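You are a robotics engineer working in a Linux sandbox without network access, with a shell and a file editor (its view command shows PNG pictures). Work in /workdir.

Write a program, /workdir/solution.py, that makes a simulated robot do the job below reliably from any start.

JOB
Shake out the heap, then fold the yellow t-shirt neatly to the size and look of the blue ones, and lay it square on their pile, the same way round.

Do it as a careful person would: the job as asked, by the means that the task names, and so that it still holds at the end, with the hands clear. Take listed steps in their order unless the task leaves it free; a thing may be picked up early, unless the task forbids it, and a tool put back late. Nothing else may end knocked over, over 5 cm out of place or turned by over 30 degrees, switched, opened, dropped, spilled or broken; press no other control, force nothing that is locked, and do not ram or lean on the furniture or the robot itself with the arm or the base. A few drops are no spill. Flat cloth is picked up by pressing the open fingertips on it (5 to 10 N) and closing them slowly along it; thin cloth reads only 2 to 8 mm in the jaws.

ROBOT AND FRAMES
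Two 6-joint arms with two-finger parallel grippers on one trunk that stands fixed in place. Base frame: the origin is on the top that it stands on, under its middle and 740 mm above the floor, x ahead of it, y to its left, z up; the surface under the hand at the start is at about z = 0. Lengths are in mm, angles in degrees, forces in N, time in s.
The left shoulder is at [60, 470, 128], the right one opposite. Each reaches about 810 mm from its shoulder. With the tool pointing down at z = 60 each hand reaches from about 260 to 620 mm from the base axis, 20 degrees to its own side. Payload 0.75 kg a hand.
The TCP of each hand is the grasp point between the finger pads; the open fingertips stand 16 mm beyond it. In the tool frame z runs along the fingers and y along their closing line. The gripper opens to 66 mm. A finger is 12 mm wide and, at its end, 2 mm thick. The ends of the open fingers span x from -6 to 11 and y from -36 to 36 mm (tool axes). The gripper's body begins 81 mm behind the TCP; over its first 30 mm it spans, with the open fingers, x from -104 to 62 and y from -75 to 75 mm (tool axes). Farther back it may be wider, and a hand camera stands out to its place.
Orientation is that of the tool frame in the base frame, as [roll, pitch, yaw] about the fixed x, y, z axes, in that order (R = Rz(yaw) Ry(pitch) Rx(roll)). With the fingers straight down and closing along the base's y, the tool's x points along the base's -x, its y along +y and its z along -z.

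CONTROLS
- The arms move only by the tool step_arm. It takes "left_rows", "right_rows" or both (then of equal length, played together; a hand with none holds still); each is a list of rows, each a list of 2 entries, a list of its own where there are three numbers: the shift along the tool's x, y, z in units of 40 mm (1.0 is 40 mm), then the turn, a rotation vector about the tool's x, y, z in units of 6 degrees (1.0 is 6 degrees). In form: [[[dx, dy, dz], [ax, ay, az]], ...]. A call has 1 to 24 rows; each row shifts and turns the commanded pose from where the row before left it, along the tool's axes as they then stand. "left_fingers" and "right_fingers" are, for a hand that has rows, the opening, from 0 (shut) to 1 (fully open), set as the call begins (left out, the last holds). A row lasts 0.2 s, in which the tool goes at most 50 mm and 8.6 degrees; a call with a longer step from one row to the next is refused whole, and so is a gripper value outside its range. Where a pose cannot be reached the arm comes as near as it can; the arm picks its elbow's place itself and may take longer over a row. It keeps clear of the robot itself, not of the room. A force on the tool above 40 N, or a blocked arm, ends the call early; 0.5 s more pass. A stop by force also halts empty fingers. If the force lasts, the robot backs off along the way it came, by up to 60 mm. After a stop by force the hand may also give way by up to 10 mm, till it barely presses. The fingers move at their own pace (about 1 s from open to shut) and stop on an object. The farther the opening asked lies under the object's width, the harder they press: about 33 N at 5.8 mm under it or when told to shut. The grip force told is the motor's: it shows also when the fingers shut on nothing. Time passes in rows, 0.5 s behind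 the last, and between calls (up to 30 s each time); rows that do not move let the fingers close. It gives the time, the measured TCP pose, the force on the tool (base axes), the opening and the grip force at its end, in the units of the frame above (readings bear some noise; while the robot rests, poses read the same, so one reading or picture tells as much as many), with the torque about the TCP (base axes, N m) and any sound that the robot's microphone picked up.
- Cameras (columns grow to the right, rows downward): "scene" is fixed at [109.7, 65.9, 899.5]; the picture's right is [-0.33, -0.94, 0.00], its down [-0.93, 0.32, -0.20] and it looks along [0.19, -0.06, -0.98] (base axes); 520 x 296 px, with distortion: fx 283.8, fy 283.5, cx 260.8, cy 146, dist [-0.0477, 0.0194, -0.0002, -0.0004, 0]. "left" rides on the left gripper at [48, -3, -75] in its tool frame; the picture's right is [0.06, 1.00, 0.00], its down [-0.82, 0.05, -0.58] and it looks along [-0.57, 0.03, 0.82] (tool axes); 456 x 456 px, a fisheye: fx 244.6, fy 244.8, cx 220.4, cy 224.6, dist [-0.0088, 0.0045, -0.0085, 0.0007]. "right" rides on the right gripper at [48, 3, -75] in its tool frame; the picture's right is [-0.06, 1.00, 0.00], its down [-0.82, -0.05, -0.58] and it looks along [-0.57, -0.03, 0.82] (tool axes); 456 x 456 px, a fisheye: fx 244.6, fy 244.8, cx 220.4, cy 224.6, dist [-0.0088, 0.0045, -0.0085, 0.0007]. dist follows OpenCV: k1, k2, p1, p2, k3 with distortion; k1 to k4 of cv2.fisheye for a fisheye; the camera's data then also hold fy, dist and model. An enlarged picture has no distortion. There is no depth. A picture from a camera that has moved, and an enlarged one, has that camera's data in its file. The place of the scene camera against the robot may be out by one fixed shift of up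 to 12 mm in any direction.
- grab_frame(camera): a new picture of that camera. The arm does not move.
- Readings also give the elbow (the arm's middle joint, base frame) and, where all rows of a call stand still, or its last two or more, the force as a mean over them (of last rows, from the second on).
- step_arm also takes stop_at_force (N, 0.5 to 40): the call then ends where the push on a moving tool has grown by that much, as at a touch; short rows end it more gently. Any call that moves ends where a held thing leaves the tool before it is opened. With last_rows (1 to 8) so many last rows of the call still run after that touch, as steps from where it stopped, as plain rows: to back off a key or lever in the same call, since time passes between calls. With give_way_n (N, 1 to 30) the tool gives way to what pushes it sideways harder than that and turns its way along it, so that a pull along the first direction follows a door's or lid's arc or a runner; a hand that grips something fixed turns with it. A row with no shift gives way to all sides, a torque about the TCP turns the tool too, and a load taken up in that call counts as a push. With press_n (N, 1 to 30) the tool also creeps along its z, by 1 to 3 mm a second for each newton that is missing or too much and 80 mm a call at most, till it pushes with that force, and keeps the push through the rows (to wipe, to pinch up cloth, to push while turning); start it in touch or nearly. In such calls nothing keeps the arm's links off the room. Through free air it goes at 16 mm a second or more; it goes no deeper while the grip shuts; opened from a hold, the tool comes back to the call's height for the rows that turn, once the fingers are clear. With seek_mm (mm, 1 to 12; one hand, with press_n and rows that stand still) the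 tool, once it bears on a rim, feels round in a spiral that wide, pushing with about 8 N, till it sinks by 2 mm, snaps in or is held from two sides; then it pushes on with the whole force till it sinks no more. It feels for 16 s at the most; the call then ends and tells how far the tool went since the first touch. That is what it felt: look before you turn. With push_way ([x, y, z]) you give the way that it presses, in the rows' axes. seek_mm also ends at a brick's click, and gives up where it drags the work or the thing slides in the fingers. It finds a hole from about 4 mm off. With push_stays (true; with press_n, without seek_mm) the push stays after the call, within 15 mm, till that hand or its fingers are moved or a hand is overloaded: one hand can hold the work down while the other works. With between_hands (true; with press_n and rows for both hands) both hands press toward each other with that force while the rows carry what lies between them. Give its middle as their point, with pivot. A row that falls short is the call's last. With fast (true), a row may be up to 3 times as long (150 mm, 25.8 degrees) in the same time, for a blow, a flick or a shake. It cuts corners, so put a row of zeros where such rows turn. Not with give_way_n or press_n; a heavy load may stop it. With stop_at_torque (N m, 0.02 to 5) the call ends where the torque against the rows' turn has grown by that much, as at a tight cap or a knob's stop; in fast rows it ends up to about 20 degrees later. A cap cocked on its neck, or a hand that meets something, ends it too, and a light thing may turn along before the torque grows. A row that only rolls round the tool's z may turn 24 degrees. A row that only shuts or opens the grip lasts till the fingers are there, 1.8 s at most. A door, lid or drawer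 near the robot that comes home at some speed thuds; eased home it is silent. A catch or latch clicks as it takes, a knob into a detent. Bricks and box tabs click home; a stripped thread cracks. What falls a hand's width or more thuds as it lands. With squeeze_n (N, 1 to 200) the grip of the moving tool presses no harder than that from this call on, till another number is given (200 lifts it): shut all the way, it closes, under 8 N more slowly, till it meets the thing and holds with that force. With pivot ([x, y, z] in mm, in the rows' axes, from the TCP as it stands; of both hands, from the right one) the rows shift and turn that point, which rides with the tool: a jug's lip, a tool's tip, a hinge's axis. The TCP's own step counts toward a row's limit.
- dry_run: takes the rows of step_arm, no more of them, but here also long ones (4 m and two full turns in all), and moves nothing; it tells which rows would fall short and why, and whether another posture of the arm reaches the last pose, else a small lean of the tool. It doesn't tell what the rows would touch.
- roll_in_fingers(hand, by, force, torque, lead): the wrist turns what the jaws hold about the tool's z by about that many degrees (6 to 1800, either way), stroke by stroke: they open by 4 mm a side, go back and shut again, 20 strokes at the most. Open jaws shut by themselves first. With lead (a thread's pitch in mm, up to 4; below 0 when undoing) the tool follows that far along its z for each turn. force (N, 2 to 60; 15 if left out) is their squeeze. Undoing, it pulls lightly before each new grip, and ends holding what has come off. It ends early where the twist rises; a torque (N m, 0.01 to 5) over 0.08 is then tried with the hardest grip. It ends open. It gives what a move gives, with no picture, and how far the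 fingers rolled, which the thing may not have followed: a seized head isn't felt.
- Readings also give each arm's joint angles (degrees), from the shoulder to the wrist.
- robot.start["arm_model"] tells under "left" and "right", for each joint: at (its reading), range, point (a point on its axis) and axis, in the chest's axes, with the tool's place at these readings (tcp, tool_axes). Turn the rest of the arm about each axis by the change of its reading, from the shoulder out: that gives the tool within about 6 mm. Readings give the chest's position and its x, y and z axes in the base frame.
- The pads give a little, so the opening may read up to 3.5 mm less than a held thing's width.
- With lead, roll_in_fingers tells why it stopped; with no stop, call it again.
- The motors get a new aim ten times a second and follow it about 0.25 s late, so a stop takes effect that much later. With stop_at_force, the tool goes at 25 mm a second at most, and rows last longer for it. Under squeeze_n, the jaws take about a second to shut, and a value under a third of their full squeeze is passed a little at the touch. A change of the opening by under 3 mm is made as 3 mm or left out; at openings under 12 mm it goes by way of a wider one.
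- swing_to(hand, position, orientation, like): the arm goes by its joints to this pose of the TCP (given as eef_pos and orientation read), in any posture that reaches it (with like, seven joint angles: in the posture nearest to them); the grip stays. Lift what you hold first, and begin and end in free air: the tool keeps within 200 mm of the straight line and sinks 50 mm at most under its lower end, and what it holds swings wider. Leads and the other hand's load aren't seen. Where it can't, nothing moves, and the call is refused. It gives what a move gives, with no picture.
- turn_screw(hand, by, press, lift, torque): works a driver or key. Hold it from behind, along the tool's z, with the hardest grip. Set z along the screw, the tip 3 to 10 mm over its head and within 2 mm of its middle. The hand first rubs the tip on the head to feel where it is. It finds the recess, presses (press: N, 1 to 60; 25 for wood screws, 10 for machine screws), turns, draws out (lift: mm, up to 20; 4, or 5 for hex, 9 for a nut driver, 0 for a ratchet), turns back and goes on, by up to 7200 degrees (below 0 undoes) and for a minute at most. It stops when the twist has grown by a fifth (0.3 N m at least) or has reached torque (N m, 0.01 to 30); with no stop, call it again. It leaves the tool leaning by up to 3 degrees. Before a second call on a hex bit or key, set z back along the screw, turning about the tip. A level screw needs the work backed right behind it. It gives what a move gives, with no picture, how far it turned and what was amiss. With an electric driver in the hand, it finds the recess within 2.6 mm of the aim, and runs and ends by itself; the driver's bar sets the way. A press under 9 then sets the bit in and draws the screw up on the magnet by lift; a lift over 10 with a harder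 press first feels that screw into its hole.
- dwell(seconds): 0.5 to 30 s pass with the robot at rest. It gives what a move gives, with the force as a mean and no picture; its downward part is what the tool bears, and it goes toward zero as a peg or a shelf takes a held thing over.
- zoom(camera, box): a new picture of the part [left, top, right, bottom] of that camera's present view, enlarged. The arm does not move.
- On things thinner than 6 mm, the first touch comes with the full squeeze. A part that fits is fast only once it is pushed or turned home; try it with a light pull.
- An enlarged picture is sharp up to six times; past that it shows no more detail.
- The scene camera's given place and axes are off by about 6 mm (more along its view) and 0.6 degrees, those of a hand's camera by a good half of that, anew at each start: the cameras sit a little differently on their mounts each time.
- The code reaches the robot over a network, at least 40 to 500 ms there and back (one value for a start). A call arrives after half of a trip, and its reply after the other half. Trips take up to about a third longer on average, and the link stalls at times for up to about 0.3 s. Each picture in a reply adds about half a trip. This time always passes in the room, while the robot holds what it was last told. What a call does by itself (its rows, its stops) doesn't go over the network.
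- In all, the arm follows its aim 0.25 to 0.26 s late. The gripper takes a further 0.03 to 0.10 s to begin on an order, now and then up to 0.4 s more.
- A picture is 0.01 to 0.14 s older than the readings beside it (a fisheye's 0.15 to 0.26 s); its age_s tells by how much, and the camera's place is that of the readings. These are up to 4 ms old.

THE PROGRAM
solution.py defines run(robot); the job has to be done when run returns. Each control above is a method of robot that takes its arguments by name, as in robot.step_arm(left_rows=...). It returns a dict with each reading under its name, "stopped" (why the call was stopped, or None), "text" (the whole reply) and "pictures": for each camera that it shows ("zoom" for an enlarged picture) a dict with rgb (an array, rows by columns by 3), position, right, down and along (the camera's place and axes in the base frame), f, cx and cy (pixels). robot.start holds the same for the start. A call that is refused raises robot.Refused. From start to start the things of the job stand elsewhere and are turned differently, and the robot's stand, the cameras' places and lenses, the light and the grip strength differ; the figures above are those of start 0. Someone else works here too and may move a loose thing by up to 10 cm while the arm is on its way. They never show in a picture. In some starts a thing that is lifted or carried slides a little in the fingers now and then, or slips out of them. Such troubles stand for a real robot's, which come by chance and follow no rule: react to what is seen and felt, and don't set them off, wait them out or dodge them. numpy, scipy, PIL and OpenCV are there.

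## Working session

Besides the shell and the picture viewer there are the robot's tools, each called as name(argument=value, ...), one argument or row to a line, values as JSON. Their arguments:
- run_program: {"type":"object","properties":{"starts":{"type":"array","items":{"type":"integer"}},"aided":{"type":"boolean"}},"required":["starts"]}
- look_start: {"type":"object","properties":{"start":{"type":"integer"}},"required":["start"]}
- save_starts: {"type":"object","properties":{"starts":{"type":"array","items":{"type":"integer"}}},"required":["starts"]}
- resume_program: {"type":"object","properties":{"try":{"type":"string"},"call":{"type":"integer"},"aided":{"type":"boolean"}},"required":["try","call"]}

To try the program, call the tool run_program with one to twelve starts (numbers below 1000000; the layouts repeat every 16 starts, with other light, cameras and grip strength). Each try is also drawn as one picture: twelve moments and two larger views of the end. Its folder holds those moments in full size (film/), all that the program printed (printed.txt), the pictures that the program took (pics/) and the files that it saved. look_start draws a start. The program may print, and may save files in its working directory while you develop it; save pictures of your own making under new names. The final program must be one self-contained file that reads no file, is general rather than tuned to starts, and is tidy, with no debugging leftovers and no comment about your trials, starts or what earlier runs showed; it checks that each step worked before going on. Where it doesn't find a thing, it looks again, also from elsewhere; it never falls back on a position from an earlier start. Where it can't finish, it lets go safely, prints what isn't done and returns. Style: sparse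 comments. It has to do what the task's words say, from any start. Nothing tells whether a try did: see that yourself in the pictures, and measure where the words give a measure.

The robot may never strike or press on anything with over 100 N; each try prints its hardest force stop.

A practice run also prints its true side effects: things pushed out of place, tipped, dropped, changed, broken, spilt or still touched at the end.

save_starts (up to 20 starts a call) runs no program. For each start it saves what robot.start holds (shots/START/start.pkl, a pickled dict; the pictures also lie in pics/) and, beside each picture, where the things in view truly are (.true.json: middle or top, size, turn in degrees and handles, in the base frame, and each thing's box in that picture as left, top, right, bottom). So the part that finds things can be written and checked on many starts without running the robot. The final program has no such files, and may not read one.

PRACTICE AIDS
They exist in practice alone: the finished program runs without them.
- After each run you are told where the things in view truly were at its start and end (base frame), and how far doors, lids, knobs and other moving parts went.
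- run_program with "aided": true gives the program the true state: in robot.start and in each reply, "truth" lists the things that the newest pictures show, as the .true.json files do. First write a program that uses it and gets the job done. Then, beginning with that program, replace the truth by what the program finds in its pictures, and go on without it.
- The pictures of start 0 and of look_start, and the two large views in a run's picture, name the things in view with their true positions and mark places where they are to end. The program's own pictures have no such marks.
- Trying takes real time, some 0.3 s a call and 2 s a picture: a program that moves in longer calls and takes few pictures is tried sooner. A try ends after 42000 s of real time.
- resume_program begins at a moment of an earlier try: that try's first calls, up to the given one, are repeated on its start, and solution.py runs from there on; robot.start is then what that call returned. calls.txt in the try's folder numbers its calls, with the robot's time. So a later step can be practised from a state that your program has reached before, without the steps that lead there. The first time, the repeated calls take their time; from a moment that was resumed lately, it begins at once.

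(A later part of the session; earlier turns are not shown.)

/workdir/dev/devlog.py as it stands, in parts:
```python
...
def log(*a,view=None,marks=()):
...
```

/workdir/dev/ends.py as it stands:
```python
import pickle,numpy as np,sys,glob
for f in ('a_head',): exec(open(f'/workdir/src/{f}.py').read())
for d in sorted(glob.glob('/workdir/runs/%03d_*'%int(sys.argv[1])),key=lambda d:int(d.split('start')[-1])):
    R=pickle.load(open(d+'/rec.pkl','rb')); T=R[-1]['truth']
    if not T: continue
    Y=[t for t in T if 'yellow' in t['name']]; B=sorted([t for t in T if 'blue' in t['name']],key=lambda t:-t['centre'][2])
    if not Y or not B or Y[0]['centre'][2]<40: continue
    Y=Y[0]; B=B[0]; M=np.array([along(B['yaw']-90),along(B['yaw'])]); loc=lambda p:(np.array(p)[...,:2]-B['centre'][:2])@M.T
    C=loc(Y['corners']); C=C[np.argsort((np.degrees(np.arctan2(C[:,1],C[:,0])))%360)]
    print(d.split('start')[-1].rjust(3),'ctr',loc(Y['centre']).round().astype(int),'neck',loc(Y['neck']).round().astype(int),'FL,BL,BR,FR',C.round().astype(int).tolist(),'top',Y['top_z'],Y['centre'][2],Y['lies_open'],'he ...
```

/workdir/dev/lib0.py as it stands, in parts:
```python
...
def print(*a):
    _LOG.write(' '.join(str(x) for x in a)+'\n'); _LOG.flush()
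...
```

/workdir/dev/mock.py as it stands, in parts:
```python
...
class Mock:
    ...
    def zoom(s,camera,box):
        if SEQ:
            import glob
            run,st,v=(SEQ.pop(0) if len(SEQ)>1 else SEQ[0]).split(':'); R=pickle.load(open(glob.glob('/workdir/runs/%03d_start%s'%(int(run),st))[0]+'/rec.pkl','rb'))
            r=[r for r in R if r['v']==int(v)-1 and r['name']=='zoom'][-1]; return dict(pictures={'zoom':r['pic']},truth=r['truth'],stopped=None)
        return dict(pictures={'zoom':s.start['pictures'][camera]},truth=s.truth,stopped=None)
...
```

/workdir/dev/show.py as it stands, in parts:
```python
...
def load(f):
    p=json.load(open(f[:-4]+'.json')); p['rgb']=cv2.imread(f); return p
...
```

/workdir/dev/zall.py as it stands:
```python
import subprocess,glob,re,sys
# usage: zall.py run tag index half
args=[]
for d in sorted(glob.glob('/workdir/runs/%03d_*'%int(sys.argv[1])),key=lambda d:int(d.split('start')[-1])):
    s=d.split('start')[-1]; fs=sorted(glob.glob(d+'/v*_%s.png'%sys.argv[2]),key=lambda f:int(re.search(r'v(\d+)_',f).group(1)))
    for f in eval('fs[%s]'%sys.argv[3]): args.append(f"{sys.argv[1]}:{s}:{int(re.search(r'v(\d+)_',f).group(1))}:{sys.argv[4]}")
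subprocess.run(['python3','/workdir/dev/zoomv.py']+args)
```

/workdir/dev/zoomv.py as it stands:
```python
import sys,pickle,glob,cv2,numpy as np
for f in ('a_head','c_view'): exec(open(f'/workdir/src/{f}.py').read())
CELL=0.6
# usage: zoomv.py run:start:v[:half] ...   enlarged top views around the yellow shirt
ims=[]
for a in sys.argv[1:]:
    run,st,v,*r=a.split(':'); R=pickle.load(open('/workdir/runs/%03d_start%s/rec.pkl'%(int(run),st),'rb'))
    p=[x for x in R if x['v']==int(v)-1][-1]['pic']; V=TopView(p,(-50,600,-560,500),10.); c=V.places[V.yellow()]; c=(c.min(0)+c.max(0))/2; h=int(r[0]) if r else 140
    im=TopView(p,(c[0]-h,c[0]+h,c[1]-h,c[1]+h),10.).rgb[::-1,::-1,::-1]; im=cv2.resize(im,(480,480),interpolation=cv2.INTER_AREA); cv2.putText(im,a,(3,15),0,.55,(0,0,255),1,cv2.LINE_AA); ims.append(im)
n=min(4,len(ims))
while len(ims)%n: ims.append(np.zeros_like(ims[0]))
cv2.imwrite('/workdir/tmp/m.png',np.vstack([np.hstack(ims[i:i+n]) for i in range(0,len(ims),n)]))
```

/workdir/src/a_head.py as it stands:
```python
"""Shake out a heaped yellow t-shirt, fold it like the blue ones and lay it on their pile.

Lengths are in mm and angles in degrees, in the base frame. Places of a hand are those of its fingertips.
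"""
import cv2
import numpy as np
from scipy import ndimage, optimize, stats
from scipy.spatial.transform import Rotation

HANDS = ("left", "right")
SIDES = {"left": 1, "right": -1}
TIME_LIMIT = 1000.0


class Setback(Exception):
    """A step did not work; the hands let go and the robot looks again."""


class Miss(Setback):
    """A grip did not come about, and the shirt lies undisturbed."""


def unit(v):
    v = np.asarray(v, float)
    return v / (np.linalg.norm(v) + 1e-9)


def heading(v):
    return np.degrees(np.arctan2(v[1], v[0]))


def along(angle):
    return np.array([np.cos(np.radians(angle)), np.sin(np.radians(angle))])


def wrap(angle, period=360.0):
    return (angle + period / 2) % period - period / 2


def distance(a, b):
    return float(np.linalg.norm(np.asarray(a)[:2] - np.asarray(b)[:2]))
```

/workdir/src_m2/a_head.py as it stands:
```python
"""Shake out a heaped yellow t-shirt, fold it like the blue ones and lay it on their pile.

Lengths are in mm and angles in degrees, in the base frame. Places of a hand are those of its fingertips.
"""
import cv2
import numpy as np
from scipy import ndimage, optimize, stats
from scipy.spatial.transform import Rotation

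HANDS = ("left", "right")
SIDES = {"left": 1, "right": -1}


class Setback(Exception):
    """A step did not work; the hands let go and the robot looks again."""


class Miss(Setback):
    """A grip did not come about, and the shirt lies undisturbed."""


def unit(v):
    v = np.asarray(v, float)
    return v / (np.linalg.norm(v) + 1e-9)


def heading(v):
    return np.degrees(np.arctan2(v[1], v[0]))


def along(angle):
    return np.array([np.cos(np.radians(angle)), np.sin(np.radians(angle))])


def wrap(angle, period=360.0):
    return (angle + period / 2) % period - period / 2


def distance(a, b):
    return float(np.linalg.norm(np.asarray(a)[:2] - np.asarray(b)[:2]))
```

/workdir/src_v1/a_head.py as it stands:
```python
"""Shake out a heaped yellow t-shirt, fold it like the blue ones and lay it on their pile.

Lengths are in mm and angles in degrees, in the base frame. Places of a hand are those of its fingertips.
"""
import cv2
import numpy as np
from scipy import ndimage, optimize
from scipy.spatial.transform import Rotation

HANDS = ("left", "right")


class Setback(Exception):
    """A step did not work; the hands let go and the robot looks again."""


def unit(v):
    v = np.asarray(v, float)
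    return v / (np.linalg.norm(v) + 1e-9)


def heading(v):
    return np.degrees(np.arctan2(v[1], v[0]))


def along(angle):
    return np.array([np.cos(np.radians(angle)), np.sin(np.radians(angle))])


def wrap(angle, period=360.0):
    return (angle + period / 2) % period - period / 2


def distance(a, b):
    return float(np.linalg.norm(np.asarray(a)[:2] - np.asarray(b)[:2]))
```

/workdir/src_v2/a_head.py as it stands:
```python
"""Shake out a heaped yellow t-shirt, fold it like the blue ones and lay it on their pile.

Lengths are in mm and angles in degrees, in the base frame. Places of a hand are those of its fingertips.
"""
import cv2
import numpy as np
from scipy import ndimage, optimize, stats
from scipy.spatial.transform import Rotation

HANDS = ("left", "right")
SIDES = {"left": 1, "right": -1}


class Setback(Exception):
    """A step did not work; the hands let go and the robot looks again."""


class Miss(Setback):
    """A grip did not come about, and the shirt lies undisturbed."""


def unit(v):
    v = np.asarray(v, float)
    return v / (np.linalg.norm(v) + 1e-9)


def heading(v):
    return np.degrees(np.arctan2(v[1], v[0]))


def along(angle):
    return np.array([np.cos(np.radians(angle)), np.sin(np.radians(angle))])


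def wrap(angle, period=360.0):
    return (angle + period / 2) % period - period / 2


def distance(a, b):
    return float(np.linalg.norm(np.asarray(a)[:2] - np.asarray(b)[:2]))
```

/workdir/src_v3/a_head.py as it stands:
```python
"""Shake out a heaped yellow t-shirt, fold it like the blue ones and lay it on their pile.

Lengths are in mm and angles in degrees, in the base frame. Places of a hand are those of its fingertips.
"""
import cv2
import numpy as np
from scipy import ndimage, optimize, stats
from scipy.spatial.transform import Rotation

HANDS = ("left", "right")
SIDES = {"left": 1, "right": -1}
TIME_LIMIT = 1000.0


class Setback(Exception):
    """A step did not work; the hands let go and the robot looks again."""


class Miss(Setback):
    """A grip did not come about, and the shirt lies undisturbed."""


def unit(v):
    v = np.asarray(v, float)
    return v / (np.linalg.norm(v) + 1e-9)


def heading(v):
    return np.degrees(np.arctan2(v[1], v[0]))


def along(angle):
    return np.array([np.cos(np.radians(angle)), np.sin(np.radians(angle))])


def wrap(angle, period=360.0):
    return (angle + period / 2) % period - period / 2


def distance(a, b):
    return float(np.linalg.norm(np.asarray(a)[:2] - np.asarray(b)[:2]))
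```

View /workdir/tmp/m1.png

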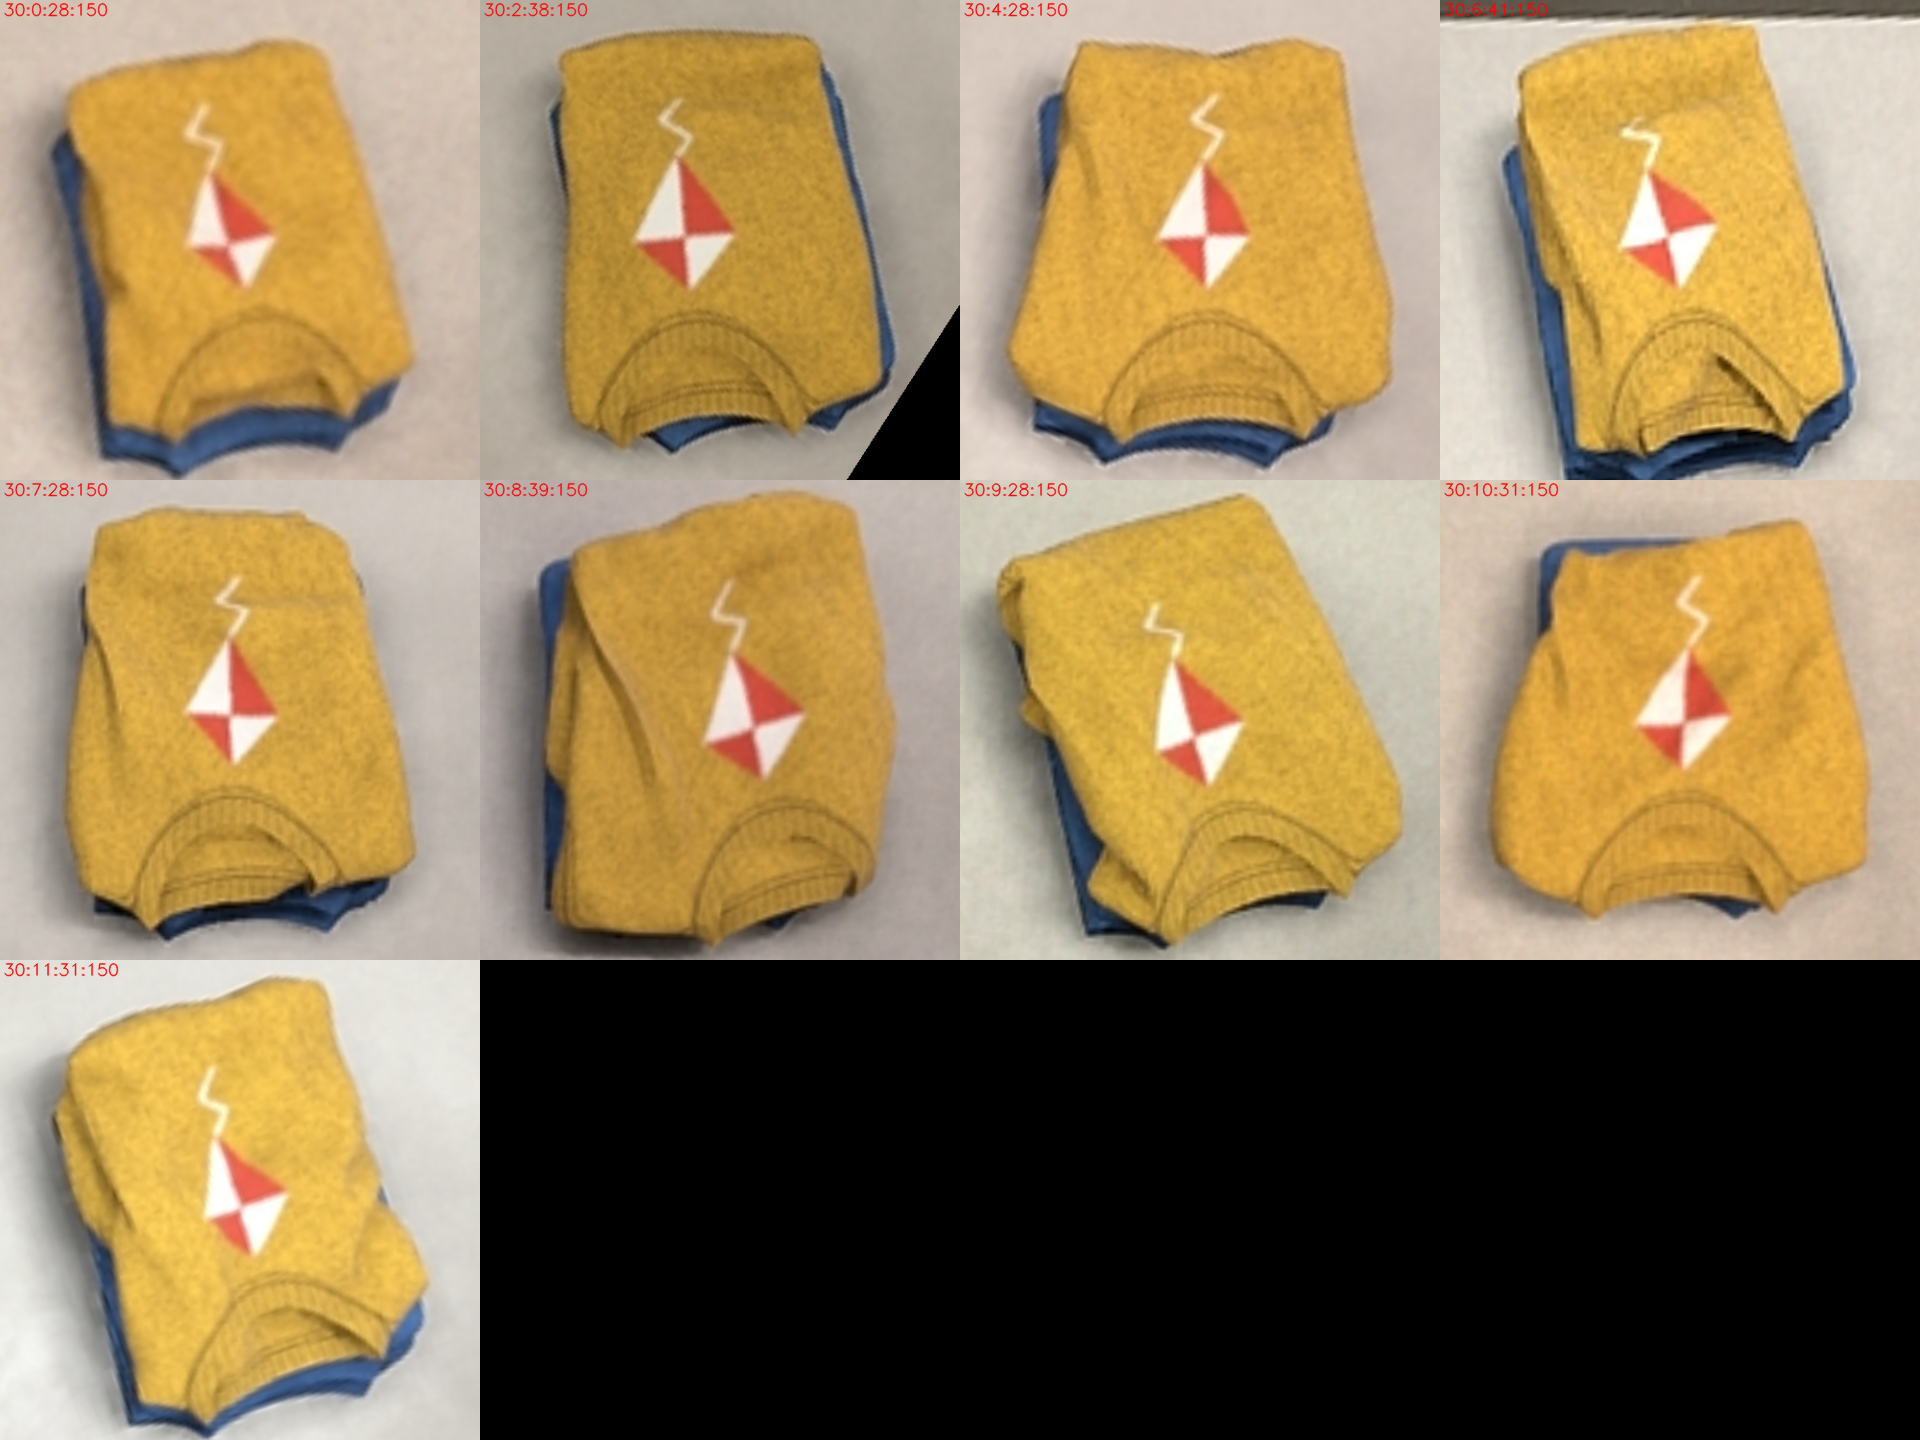

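View /workdir/tmp/m.png

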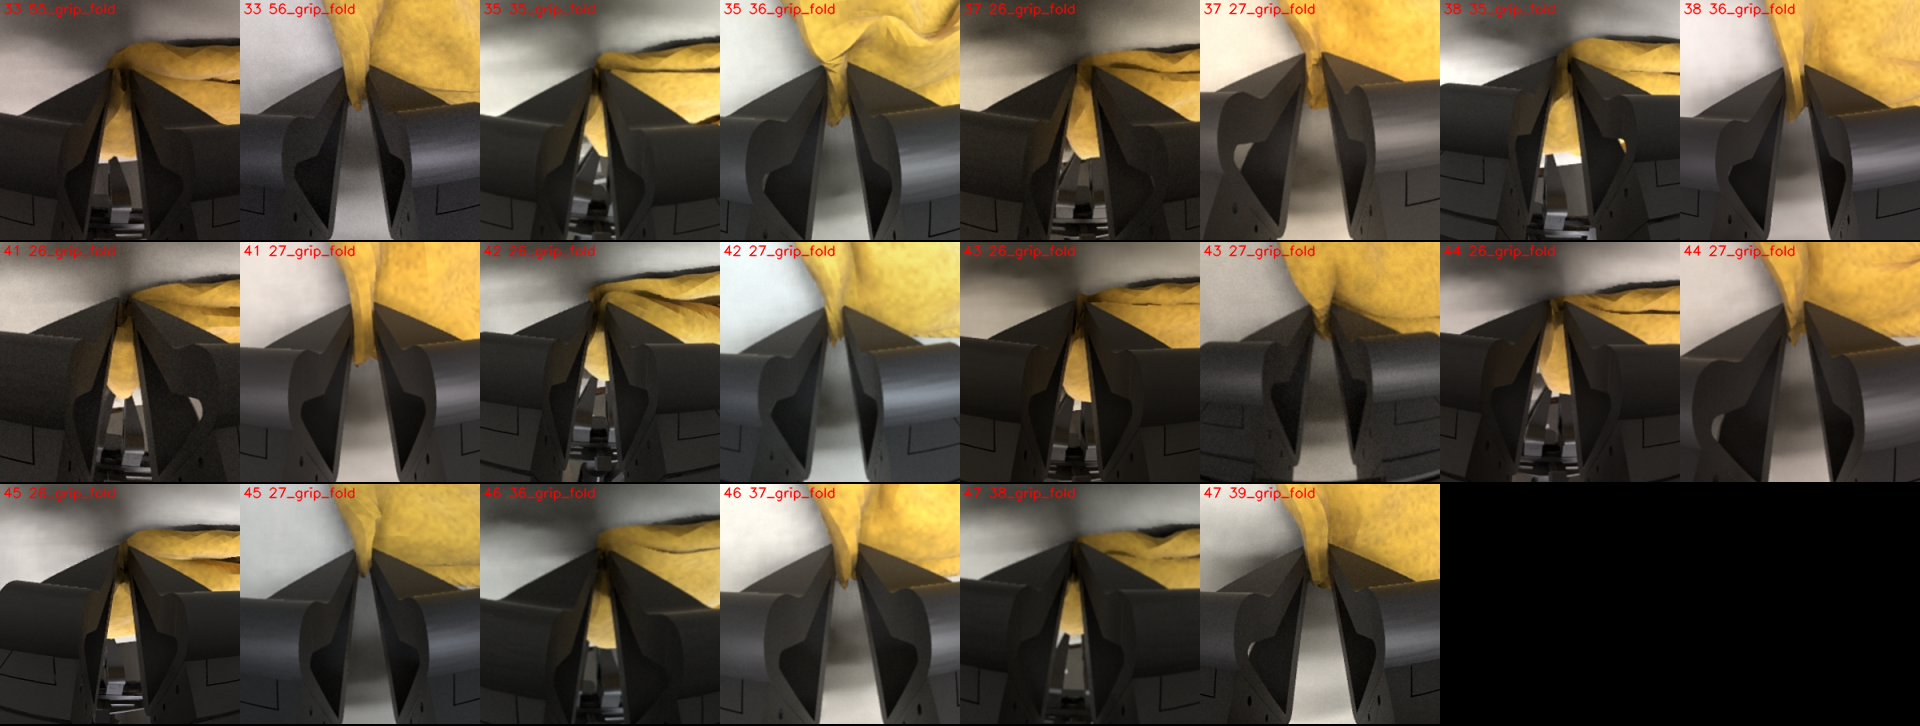

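```bash
cd /workdir; python3 dev/flaw.py 30 36 | cut -c1-260; python3 dev/ends.py 30; python3 dev/ends.py 36; ls runs/036_start41/pics | head -5;  ls runs/036_start41/pics | wc -l; ls runs/036_start41/film; python3 -c "
import pickle
R=pickle.load(open('runs/036_start41/rec.pkl','rb'))
for t in R[-1]['truth']: print(t)"
```

```text
edges size square askew bulge collar front
30   0 v28 0.92 0.49 0.65 0.09 0.33 0.32 0.44 ok  [-95 -87] [130  95] [24.  1.] neck [-80   1] [[125, 72], [-74, 88], [-74, -94], [113, -70]] top 83.0
30   2 v38 0.78 0.50 0.76 0.42 0.23 0.95 0.79 ok  [-115  -78] [131 109] [14. 22.] neck [-96  26] [[122, 73], [-85, 103], [-94, -77], [99, -70]] top 83.0
30   4 v28 0.95 1.65 0.84 0.33 0.53 0.32 0.36 BAD [-103 -110] [129 113] [21. -5.] neck [-91 -10] [[124, 66], [-74, 97], [-74, -112], [111, -79]] top 79.0
30   6 v41 0.98 1.24 0.54 0.03 0.18 0.53 0.49 BAD [-112  -74] [140  88] [24.  6.] neck [-94  12] [[123, 71], [-85, 85], [-94, -75], [111, -65]] top 85.0
30   7 v28 0.63 0.63 0.84 0.15 0.13 0.11 0.31 ok  [-110  -95] [134 107] [20.  4.] neck [-101    8] [[115, 75], [-89, 97], [-87, -93], [123, -43]] top 85.0
30   8 v39 0.95 1.13 0.72 0.39 0.60 1.58 1.11 BAD [-132 -107] [127  99] [ -3. -27.] neck [-110  -55] [[92, 73], [-107, 88], [-94, -105], [106, -89]] top 93.0
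30   9 v28 0.45 0.57 0.72 0.88 1.29 0.11 0.23 BAD [-112  -99] [131 101] [7. 4.] neck [-105   -5] [[120, 90], [-116, 50], [-93, -98], [112, -70]] top 85.0
30  10 v31 0.85 1.61 1.01 0.10 0.35 0.42 0.28 BAD [-120 -111] [118 111] [ 4. -2.] neck [-102   -6] [[97, 70], [-89, 104], [-77, -109], [112, -59]] top 91.0
30  11 v31 0.73 0.27 0.62 0.30 0.73 0.11 0.19 ok  [-100  -85] [137  98] [17.  2.] neck [-90   3] [[125, 71], [-79, 91], [-64, -93], [119, -77]] top 87.0
36  33 v57 0.85 0.46 0.82 0.66 0.17 0.21 0.25 ok  [-114  -77] [129 101] [5. 2.] neck [-95   6] [[115, 62], [-72, 97], [-98, -77], [108, -63]] top 88.0
36  35 v37 1.43 2.11 2.16 2.53 0.27 1.05 9.00 BAD [-97 -78] [132  65] [nan nan] neck [-100  -36] [[122, 42], [-83, 63], [-113, -85], [109, -93]] top 85.0
36  37 v28 1.01 1.22 0.83 0.97 0.78 0.84 0.74 BAD [-133 -112] [120 102] [ -4. -13.] neck [-116  -33] [[107, 70], [-108, 78], [-100, -114], [94, -74]] top 81.0
36  38 v37 0.97 1.28 0.55 0.18 0.20 0.32 0.67 BAD [-121  -87] [127  75] [ -2. -13.] neck [-108   -6] [[120, 55], [-117, 48], [-113, -81], [106, -77]] top 84.0
36  41 v28 0.79 0.49 0.76 0.23 0.23 0.32 0.65 ok  [-108  -99] [138  80] [ 20. -16.] neck [-88 -14] [[122, 59], [-56, 77], [-87, -97], [103, -86]] top 95.0
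36  42 v28 0.72 0.60 0.67 0.36 0.51 0.63 0.51 ok  [-120 -100] [128  80] [ 15. -14.] neck [-98 -22] [[106, 65], [-99, 75], [-84, -99], [112, -75]] top 88.0
36  43 v28 0.79 0.32 0.90 0.77 0.44 0.84 0.75 ok  [ -99 -103] [134  78] [ 21. -19.] neck [-83 -35] [[115, 62], [-84, 65], [-57, -104], [130, -49]] top 92.0
36  44 v28 0.64 0.29 0.71 0.57 0.17 0.53 0.89 ok  [-120 -107] [122  82] [ 10. -25.] neck [-101  -26] [[107, 61], [-88, 80], [-90, -113], [113, -69]] top 77.0
36  45 v28 1.05 0.52 0.78 0.27 0.36 0.53 0.51 BAD [-103  -93] [143  97] [25. -6.] neck [-85 -16] [[117, 61], [-82, 85], [-67, -104], [125, -62]] top 89.0
36  46 v38 0.26 0.13 0.87 0.09 0.21 0.21 0.33 ok  [-111  -92] [127  98] [16. -8.] neck [-94  -5] [[115, 65], [-79, 92], [-85, -101], [118, -66]] top 80.0
36  47 v40 0.93 0.51 0.87 0.37 0.10 0.95 0.61 ok  [-121 -102] [119  75] [  3. -15.] neck [-106  -20] [[103, 59], [-101, 71], [-100, -97], [111, -66]] top 87.0
  0 ctr [26 -2] neck [-81   1] FL,BL,BR,FR [[123, 73], [-74, 89], [-76, -93], [112, -71]] top 83.0 58.0 0.25 hem [[-73, -28], [-56, 11]] slv [[-28, -54], [-11, 33]]
  2 ctr [22  4] neck [-96  25] FL,BL,BR,FR [[121, 75], [-86, 103], [-94, -77], [102, -67]] top 83.0 59.0 0.27 hem [[-62, -6], [-36, 1]] slv [[-43, -43], [-27, 34]]
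  4 ctr [15 -6] neck [-92 -12] FL,BL,BR,FR [[122, 69], [-76, 97], [-74, -113], [111, -78]] top 80.0 58.0 0.28 hem [[-73, -76], [-76, 38]] slv [[-65, -13], [-41, 15]]
  6 ctr [29 -2] neck [-94  11] FL,BL,BR,FR [[125, 70], [-84, 85], [-93, -77], [112, -66]] top 85.0 60.0 0.24 hem [[-53, -18], [-18, -6]] slv [[-48, -59], [10, 10]]
  7 ctr [18  7] neck [-101    8] FL,BL,BR,FR [[115, 78], [-91, 96], [-87, -94], [123, -43]] top 83.0 57.0 0.28 hem [[-69, -48], [-42, 30]] slv [[-49, -9], [-49, 35]]
  8 ctr [ 13 -12] neck [-111  -56] FL,BL,BR,FR [[92, 74], [-107, 89], [-102, -96], [106, -89]] top 93.0 56.0 0.3 hem [[-40, -56], [-60, 45]] slv [[-99, -19], [-4, 6]]
  9 ctr [29  4] neck [-104   -5] FL,BL,BR,FR [[119, 91], [-117, 50], [-91, -99], [114, -69]] top 85.0 59.0 0.29 hem [[-28, -44], [2, 54]] slv [[-42, -20], [-2, 18]]
 10 ctr [3 2] neck [-101   -4] FL,BL,BR,FR [[99, 72], [-91, 98], [-77, -108], [113, -61]] top 90.0 58.0 0.28 hem [[-78, -71], [-101, 62]] slv [[-93, 18], [-45, 16]]
 11 ctr [34  3] neck [-89   2] FL,BL,BR,FR [[126, 71], [-79, 90], [-64, -93], [120, -79]] top 87.0 59.0 0.27 hem [[-48, -14], [-33, 42]] slv [[-42, -39], [-1, 45]]
 33 ctr [18 -1] neck [-95   5] FL,BL,BR,FR [[116, 61], [-73, 98], [-99, -77], [108, -64]] top 88.0 60.0 0.24 hem [[-72, -27], [-34, 6]] slv [[-53, -54], [-26, 24]]
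 38 ctr [17 -6] neck [-109   -6] FL,BL,BR,FR [[120, 57], [-117, 48], [-113, -82], [106, -77]] top 84.0 59.0 0.25 hem [[-50, -5], [-35, 6]] slv [[-56, -57], [-29, 46]]
 41 ctr [ 36 -14] neck [-88 -15] FL,BL,BR,FR [[123, 59], [-56, 77], [-86, -98], [106, -86]] top 94.0 60.0 0.24 hem [[-43, -28], [4, 6]] slv [[-32, -70], [-14, 32]]
 42 ctr [ 18 -14] neck [-99 -24] FL,BL,BR,FR [[105, 66], [-101, 72], [-83, -101], [112, -75]] top 88.0 60.0 0.26 hem [[-55, -69], [-55, 20]] slv [[-48, -79], [-12, 27]]
 43 ctr [ 31 -12] neck [-81 -36] FL,BL,BR,FR [[117, 60], [-82, 65], [-56, -105], [131, -53]] top 92.0 60.0 0.23 hem [[-55, -46], [-31, -25]] slv [[-47, -68], [-17, 43]]
 44 ctr [  7 -13] neck [-104  -27] FL,BL,BR,FR [[106, 62], [-89, 80], [-91, -114], [111, -72]] top 76.0 56.0 0.27 hem [[-88, -41], [-75, 39]] slv [[-57, -68], [-54, 24]]
 46 ctr [19 -3] neck [-94  -5] FL,BL,BR,FR [[116, 66], [-79, 92], [-84, -101], [118, -65]] top 80.0 58.0 0.25 hem [[-76, -12], [-44, 7]] slv [[-39, -55], [-34, 40]]
 47 ctr [ 12 -14] neck [-106  -19] FL,BL,BR,FR [[107, 57], [-100, 72], [-84, -98], [108, -72]] top 85.0 59.0 0.25 hem [[-82, -51], [-45, 7]] slv [[-50, -72], [-39, 35]]
000_left.json
000_left.png
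000_right.json
000_right.png
000_scene.json
70
00_0s.png
01_13s.png
02_28s.png
03_46s.png
04_70s.png
05_84s.png
06_101s.png
07_118s.png
08_139s.png
09_168s.png
10_188s.png
11_220s.png
{'name': 'yellow t-shirt', 'centre': [337.0, -380.0, 60.0], 'corners': [[425.0, -308.0, 44.0], [246.0, -287.0, 45.0], [213.0, -461.0, 46.0], [405.0, -453.0, 82.0]], 'top_z': 94.0, 'own_corners': [[258.0, -392.0, 44.0], [305.0, -359.0, 44.0], [268.0, -434.0, 57.0], [288.0, -333.0, 42.0]], 'lies_open': 0.24, 'neck': [213.0, -378.0, 43.0]}
{'name': 'folded blue t-shirt', 'centre': [301.0, -365.0, 31.0], 'size': [189.0, 229.0, 21.0], 'yaw': 89.0, 'tilt': 0, 'foot_top_z': [21.0, 42.0]}
{'name': 'folded blue t-shirt', 'centre': [290.0, -366.0, 10.0], 'size': [189.0, 229.0, 21.0], 'yaw': 88.0, 'tilt': 0, 'foot_top_z': [-2.0, 22.0]}/workdir/dev/flaw.py:22: RuntimeWarning: Mean of empty slice.
  print(run,d.split('start')[-1].rjust(3),'v'+m.group(1),' '.join(f'{v:.2f}' for v in f.values()),'BAD' if max(f.values())>1 else 'ok ',loc.min(0).round().astype(int),loc.max(0).round().astype(int),pile.locate(V.places[V.red()&c].mean(0)).round(),o)
numpy/_core/_methods.py:136: RuntimeWarning: invalid value encountered in divide
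  ret = um.true_divide(
```

```bash
cd /workdir; cat > dev/hem.py <<'E'
import sys,glob,re,ast,numpy as np
exec(open('/workdir/src/a_head.py').read())
# the hem corners' depth from the neck: on the table, hanging and laid
for run in sys.argv[1:]:
  for d in sorted(glob.glob('/workdir/runs/%03d_*'%int(run)),key=lambda d:int(d.split('start')[-1])):
    L=open(d+'/log.txt').read().split('\n'); st={}
    for i,l in enumerate(L):
        if l.startswith('    truth'):
            t=ast.literal_eval(l[10:]); p=L[i-1]
            k='strip' if '> strip' in p else 'half' if '> half' in p else 'laid' if '> laid' in p else 'hang' if p.startswith('  [') else None
            st[k]=t
            if k=='hang': st['p']=p
            if k=='laid':
                o=f"{run} {d.split('start')[-1]:>3} strip top {st['strip']['top_z']}"
                for k in ('half','laid'):
                    t=st[k]; c=np.mean(t['corners'],0)[:2]; n=np.array(t['neck'])[:2]; w=unit(c-n); M=np.array([w,along(heading(w)+90)])
                    o+=f" | {k} top {t['top_z']-(42 if k=='laid' else 0)} hem {((np.array(t['own_corners'])[:2,:2]-n)@M.T).round().astype(int).tolist()}"
                t=st['hang']; o+=f" | hang top {t['top_z']} neck {t['neck']} hem {(np.array(t['own_corners'])[:2]-t['neck']).tolist()} "+' '.join(re.findall(r'[LR]\[[^\]]*\]',st['p']))
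                print(o)
E
python3 dev/hem.py 30 36
```

```text
30   0 strip top 31 | half top 47 hem [[-13, 2], [3, 20]] | laid top 41 hem [[9, -29], [24, 10]] | hang top 284 neck [162, -202, 66] hem [[33, -20, 3], [41, 5, 11]] L[ 172 -137  272] R[ 193 -268  275]
30   2 strip top 34 | half top 44 hem [[5, 6], [11, 43]] | laid top 41 hem [[39, -25], [63, -15]] | hang top 284 neck [128, -197, 62] hem [[36, -14, 16], [55, -4, 22]] L[ 145 -128  279] R[ 151 -254  284]
30   4 strip top 34 | half top 50 hem [[-4, -22], [3, 15]] | laid top 37 hem [[17, -65], [17, 48]] | hang top 284 neck [139, -179, 66] hem [[35, -55, 1], [20, 30, 2]] L[160 -87 278] R[ 161 -247  277]
30   6 strip top 36 | half top 47 hem [[-3, 14], [11, 28]] | laid top 43 hem [[43, -27], [76, -12]] | hang top 287 neck [191, -185, 62] hem [[47, -17, 18], [55, 2, 28]] L[ 191 -122  275] R[ 225 -249  278]
30   7 strip top 49 | half top 43 hem [[-6, 1], [24, 21]] | laid top 43 hem [[32, -56], [59, 22]] | hang top 283 neck [153, -159, 54] hem [[44, -55, 1], [23, 5, 30]] L[167 -89 278] R[ 175 -224  270]
30   8 strip top 34 | half top 47 hem [[3, -8], [89, 9]] | laid top 51 hem [[65, -29], [87, 72]] | hang top 292 neck [70, -228, 67] hem [[53, 2, 21], [43, 78, 28]] L[ 105 -100  287] R[ 112 -263  288]
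30   9 strip top 31 | half top 47 hem [[12, 3], [81, -11]] | laid top 43 hem [[77, -38], [106, 60]] | hang top 303 neck [141, -243, 67] hem [[68, -27, 31], [12, 29, 70]] L[ 155 -148  286] R[ 194 -305  288]
30  10 strip top 29 | half top 44 hem [[-15, 3], [8, 7]] | laid top 49 hem [[20, -67], [4, 66]] | hang top 278 neck [109, -154, 58] hem [[36, -66, 3], [12, 60, -7]] L[116 -68 281] R[ 131 -218  277]
30  11 strip top 29 | half top 43 hem [[-2, 2], [11, 8]] | laid top 45 hem [[41, -16], [55, 42]] | hang top 293 neck [181, -215, 68] hem [[35, -11, 17], [13, 27, 25]] L[ 180 -143  280] R[ 220 -284  282]
36  33 strip top 46 | half top 51 hem [[-13, 2], [2, 24]] | laid top 46 hem [[25, -32], [61, 2]] | hang top 289 neck [169, -228, 72] hem [[46, -11, 5], [48, 27, 21]] L[ 173 -149  279] R[ 214 -274  276]
36  35 strip top 31 | half top 49 hem [[0, -34], [4, 3]] | laid top 43 hem [[54, 2], [68, 17]] | hang top 300 neck [165, -261, 75] hem [[20, 18, 18], [34, 23, 16]] L[ 164 -162  288] R[ 194 -308  287]
36  37 strip top 39 | half top 50 hem [[-4, -6], [18, -8]] | laid top 39 hem [[24, -56], [87, 100]] | hang top 291 neck [181, -260, 63] hem [[44, -32, 17], [21, 77, 22]] L[ 169 -146  282] R[ 209 -279  286]
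36  38 strip top 36 | half top 46 hem [[11, -20], [13, 11]] | laid top 42 hem [[57, 4], [72, 17]] | hang top 294 neck [171, -200, 69] hem [[32, 13, 24], [41, 23, 27]] L[ 181 -128  284] R[ 205 -252  286]
36  41 strip top 43 | half top 45 hem [[8, -13], [29, -3]] | laid top 53 hem [[45, -15], [92, 19]] | hang top 307 neck [149, -239, 81] hem [[31, -2, 18], [38, 28, 45]] L[ 159 -142  289] R[ 177 -289  293]
36  42 strip top 36 | half top 52 hem [[-4, 18], [17, -4]] | laid top 46 hem [[36, -50], [50, 38]] | hang top 295 neck [104, -214, 67] hem [[29, -36, 16], [26, 43, 17]] L[ 120 -115  284] R[ 131 -255  289]
36  43 strip top 32 | half top 43 hem [[-24, -5], [2, 12]] | laid top 50 hem [[23, -18], [52, -2]] | hang top 304 neck [166, -261, 87] hem [[37, 0, -2], [39, 18, 17]] L[ 156 -176  289] R[ 201 -297  293]
36  44 strip top 46 | half top 44 hem [[-5, -28], [0, 4]] | laid top 35 hem [[12, -18], [37, 61]] | hang top 285 neck [195, -243, 62] hem [[35, 0, 6], [21, 64, 9]] L[ 185 -143  279] R[ 227 -284  279]
36  45 strip top 28 | half top 46 hem [[-6, -17], [8, 18]] | laid top 47 hem [[26, -30], [61, 28]] | hang top 293 neck [139, -197, 70] hem [[25, -29, 5], [28, 30, 14]] L[ 140 -114  282] R[ 155 -248  285]
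36  46 strip top 32 | half top 44 hem [[-4, -12], [10, 17]] | laid top 38 hem [[18, -8], [50, 12]] | hang top 284 neck [175, -255, 62] hem [[26, 4, 10], [33, 19, 25]] L[ 167 -172  272] R[ 207 -304  272]
36  47 strip top 41 | half top 40 hem [[-9, -4], [6, 12]] | laid top 45 hem [[21, -35], [63, 20]] | hang top 288 neck [106, -212, 64] hem [[42, -27, 4], [45, 28, 18]] L[ 128 -124  282] R[ 137 -246  281]
```

```bash
cd /workdir; for d in runs/036_*; do echo $d $(grep -o "lies_open': [0-9.]*" $d/log.txt | cut -d' ' -f2 | tr '\n' ' '); done; cat shots/0/pics/*scene*.true.json | head -60; python3 dev/zall.py 36 strip :1 235
```

```text
runs/036_start33 0.18 0.38 0.64 0.89 0.73 0.42 0.42 0.36 0.55 0.45 0.6 0.72 0.87 0.72 0.42 0.23 0.23 0.08 0.24
runs/036_start35 0.21 0.38 0.71 0.89 0.75 0.44 0.24 0.24 0.24 0.24 0.08 0.25 0.34 0.34 0.44
runs/036_start37 0.18 0.35 0.63 0.86 0.76 0.45 0.25 0.25 0.1 0.29 0.35 0.43 0.67
runs/036_start38 0.18 0.28 0.57 0.31 0.64 0.9 0.74 0.43 0.24 0.24 0.24 0.24 0.08 0.25
runs/036_start40 0.18 0.43 0.62 0.81 0.87 0.87 0.73 0.43 0.23 0.24 0.23
runs/036_start41 0.18 0.36 0.61 0.85 0.74 0.46 0.25 0.25 0.08 0.25
runs/036_start42 0.18 0.37 0.63 0.91 0.73 0.44 0.24 0.24 0.09 0.26
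runs/036_start43 0.18 0.36 0.64 0.86 0.73 0.43 0.24 0.24 0.09 0.23
runs/036_start44 0.21 0.39 0.7 0.88 0.75 0.44 0.24 0.24 0.09 0.26
runs/036_start45 0.21 0.31 0.65 0.84 0.75 0.45 0.25 0.25 0.09 0.26 0.47 0.39 0.39 0.58
runs/036_start46 0.21 0.34 0.61 0.83 0.91 0.89 0.74 0.45 0.45 0.24 0.24 0.09 0.26
runs/036_start47 0.18 0.35 0.66 0.86 0.74 0.43 0.24 0.24 0.23 0.23 0.23 0.23 0.09 0.25
{"time_s": 0.0, "things": [{"name": "yellow t-shirt", "centre": [224.0, 17.0, 32.0], "corners": [[324.0, 88.0, 4.0], [275.0, 118.0, 4.0], [107.0, -31.0, 8.0], [180.0, -82.0, 2.0]], "top_z": 111.0, "own_corners": [[220.0, 96.0, 1.0], [228.0, 24.0, 1.0], [126.0, -32.0, 1.0], [301.0, 72.0, 1.0]], "lies_open": 0.21, "neck": [202.0, -67.0, 5.0], "box": [226, 133, 297, 193]}, {"name": "folded blue t-shirt", "centre": [310.0, -349.0, 31.0], "size": [189.0, 229.0, 21.0], "yaw": 93.0, "tilt": 0, "foot_top_z": [21.0, 42.0], "box": [329, 71, 396, 134]}, {"name": "folded blue t-shirt", "centre": [298.0, -355.0, 10.0], "size": [189.0, 229.0, 21.0], "yaw": 91.0, "tilt": 0, "foot_top_z": [-2.0, 22.0], "box": [334, 107, 395, 136]}]}
```

View /workdir/tmp/m.png

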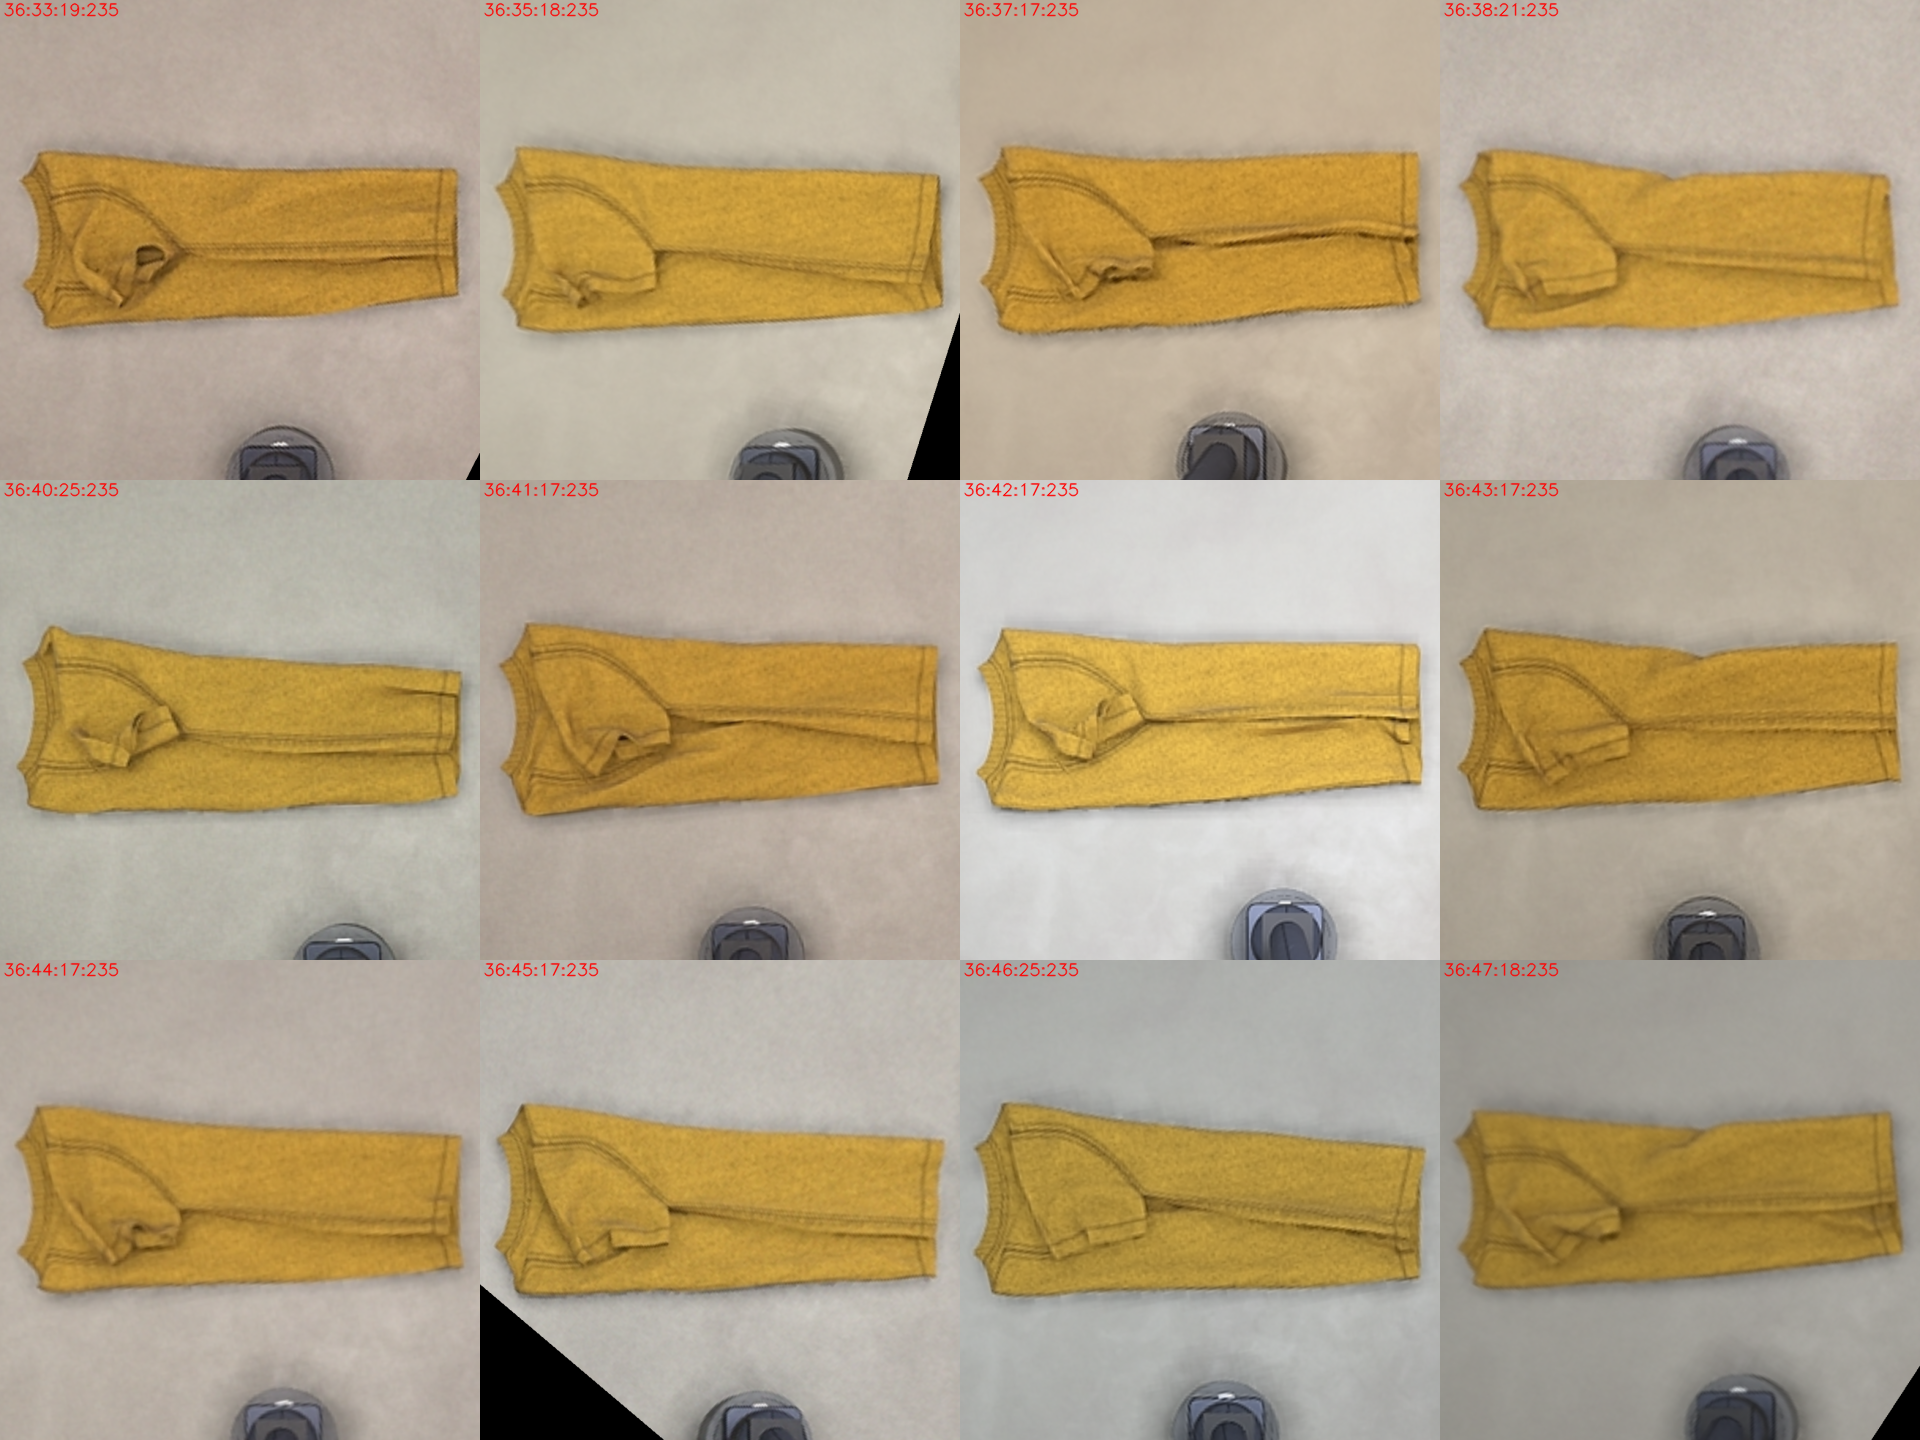

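```bash
cd /workdir; cat > dev/grips.py <<'E'
import sys,pickle,glob,cv2,numpy as np,re
# usage: grips.py hand run:start ...  the last sight and grip pictures of the carry
hand=sys.argv[1]; top=[];bot=[]
for a in sys.argv[2:]:
    run,st=a.split(':'); d='/workdir/runs/%03d_start%s'%(int(run),st); R=pickle.load(open(d+'/rec.pkl','rb'))
    v=max(int(re.search(r'v(\d+)_',f).group(1)) for f in glob.glob(d+'/v*grip_fold.png'))
    P=[x for x in R if x['k'].get('camera')==hand and x['v']<v][-2:]
    s=P[0]['pic']['rgb'][...,::-1].copy(); g=cv2.resize(P[1]['pic']['rgb'][120:330,115:325,::-1],(456,456),interpolation=cv2.INTER_CUBIC)
    g=(255*(g/255.)**0.7).astype('u1')
    cv2.putText(s,a,(3,15),0,.55,(0,0,255),1,cv2.LINE_AA); top.append(s); bot.append(g)
cv2.imwrite('/workdir/tmp/m.png',np.vstack([np.hstack(top),np.hstack(bot)]))
E
python3 dev/grips.py left 30:4 30:8 36:47 36:38
```

```text
(no output)
```

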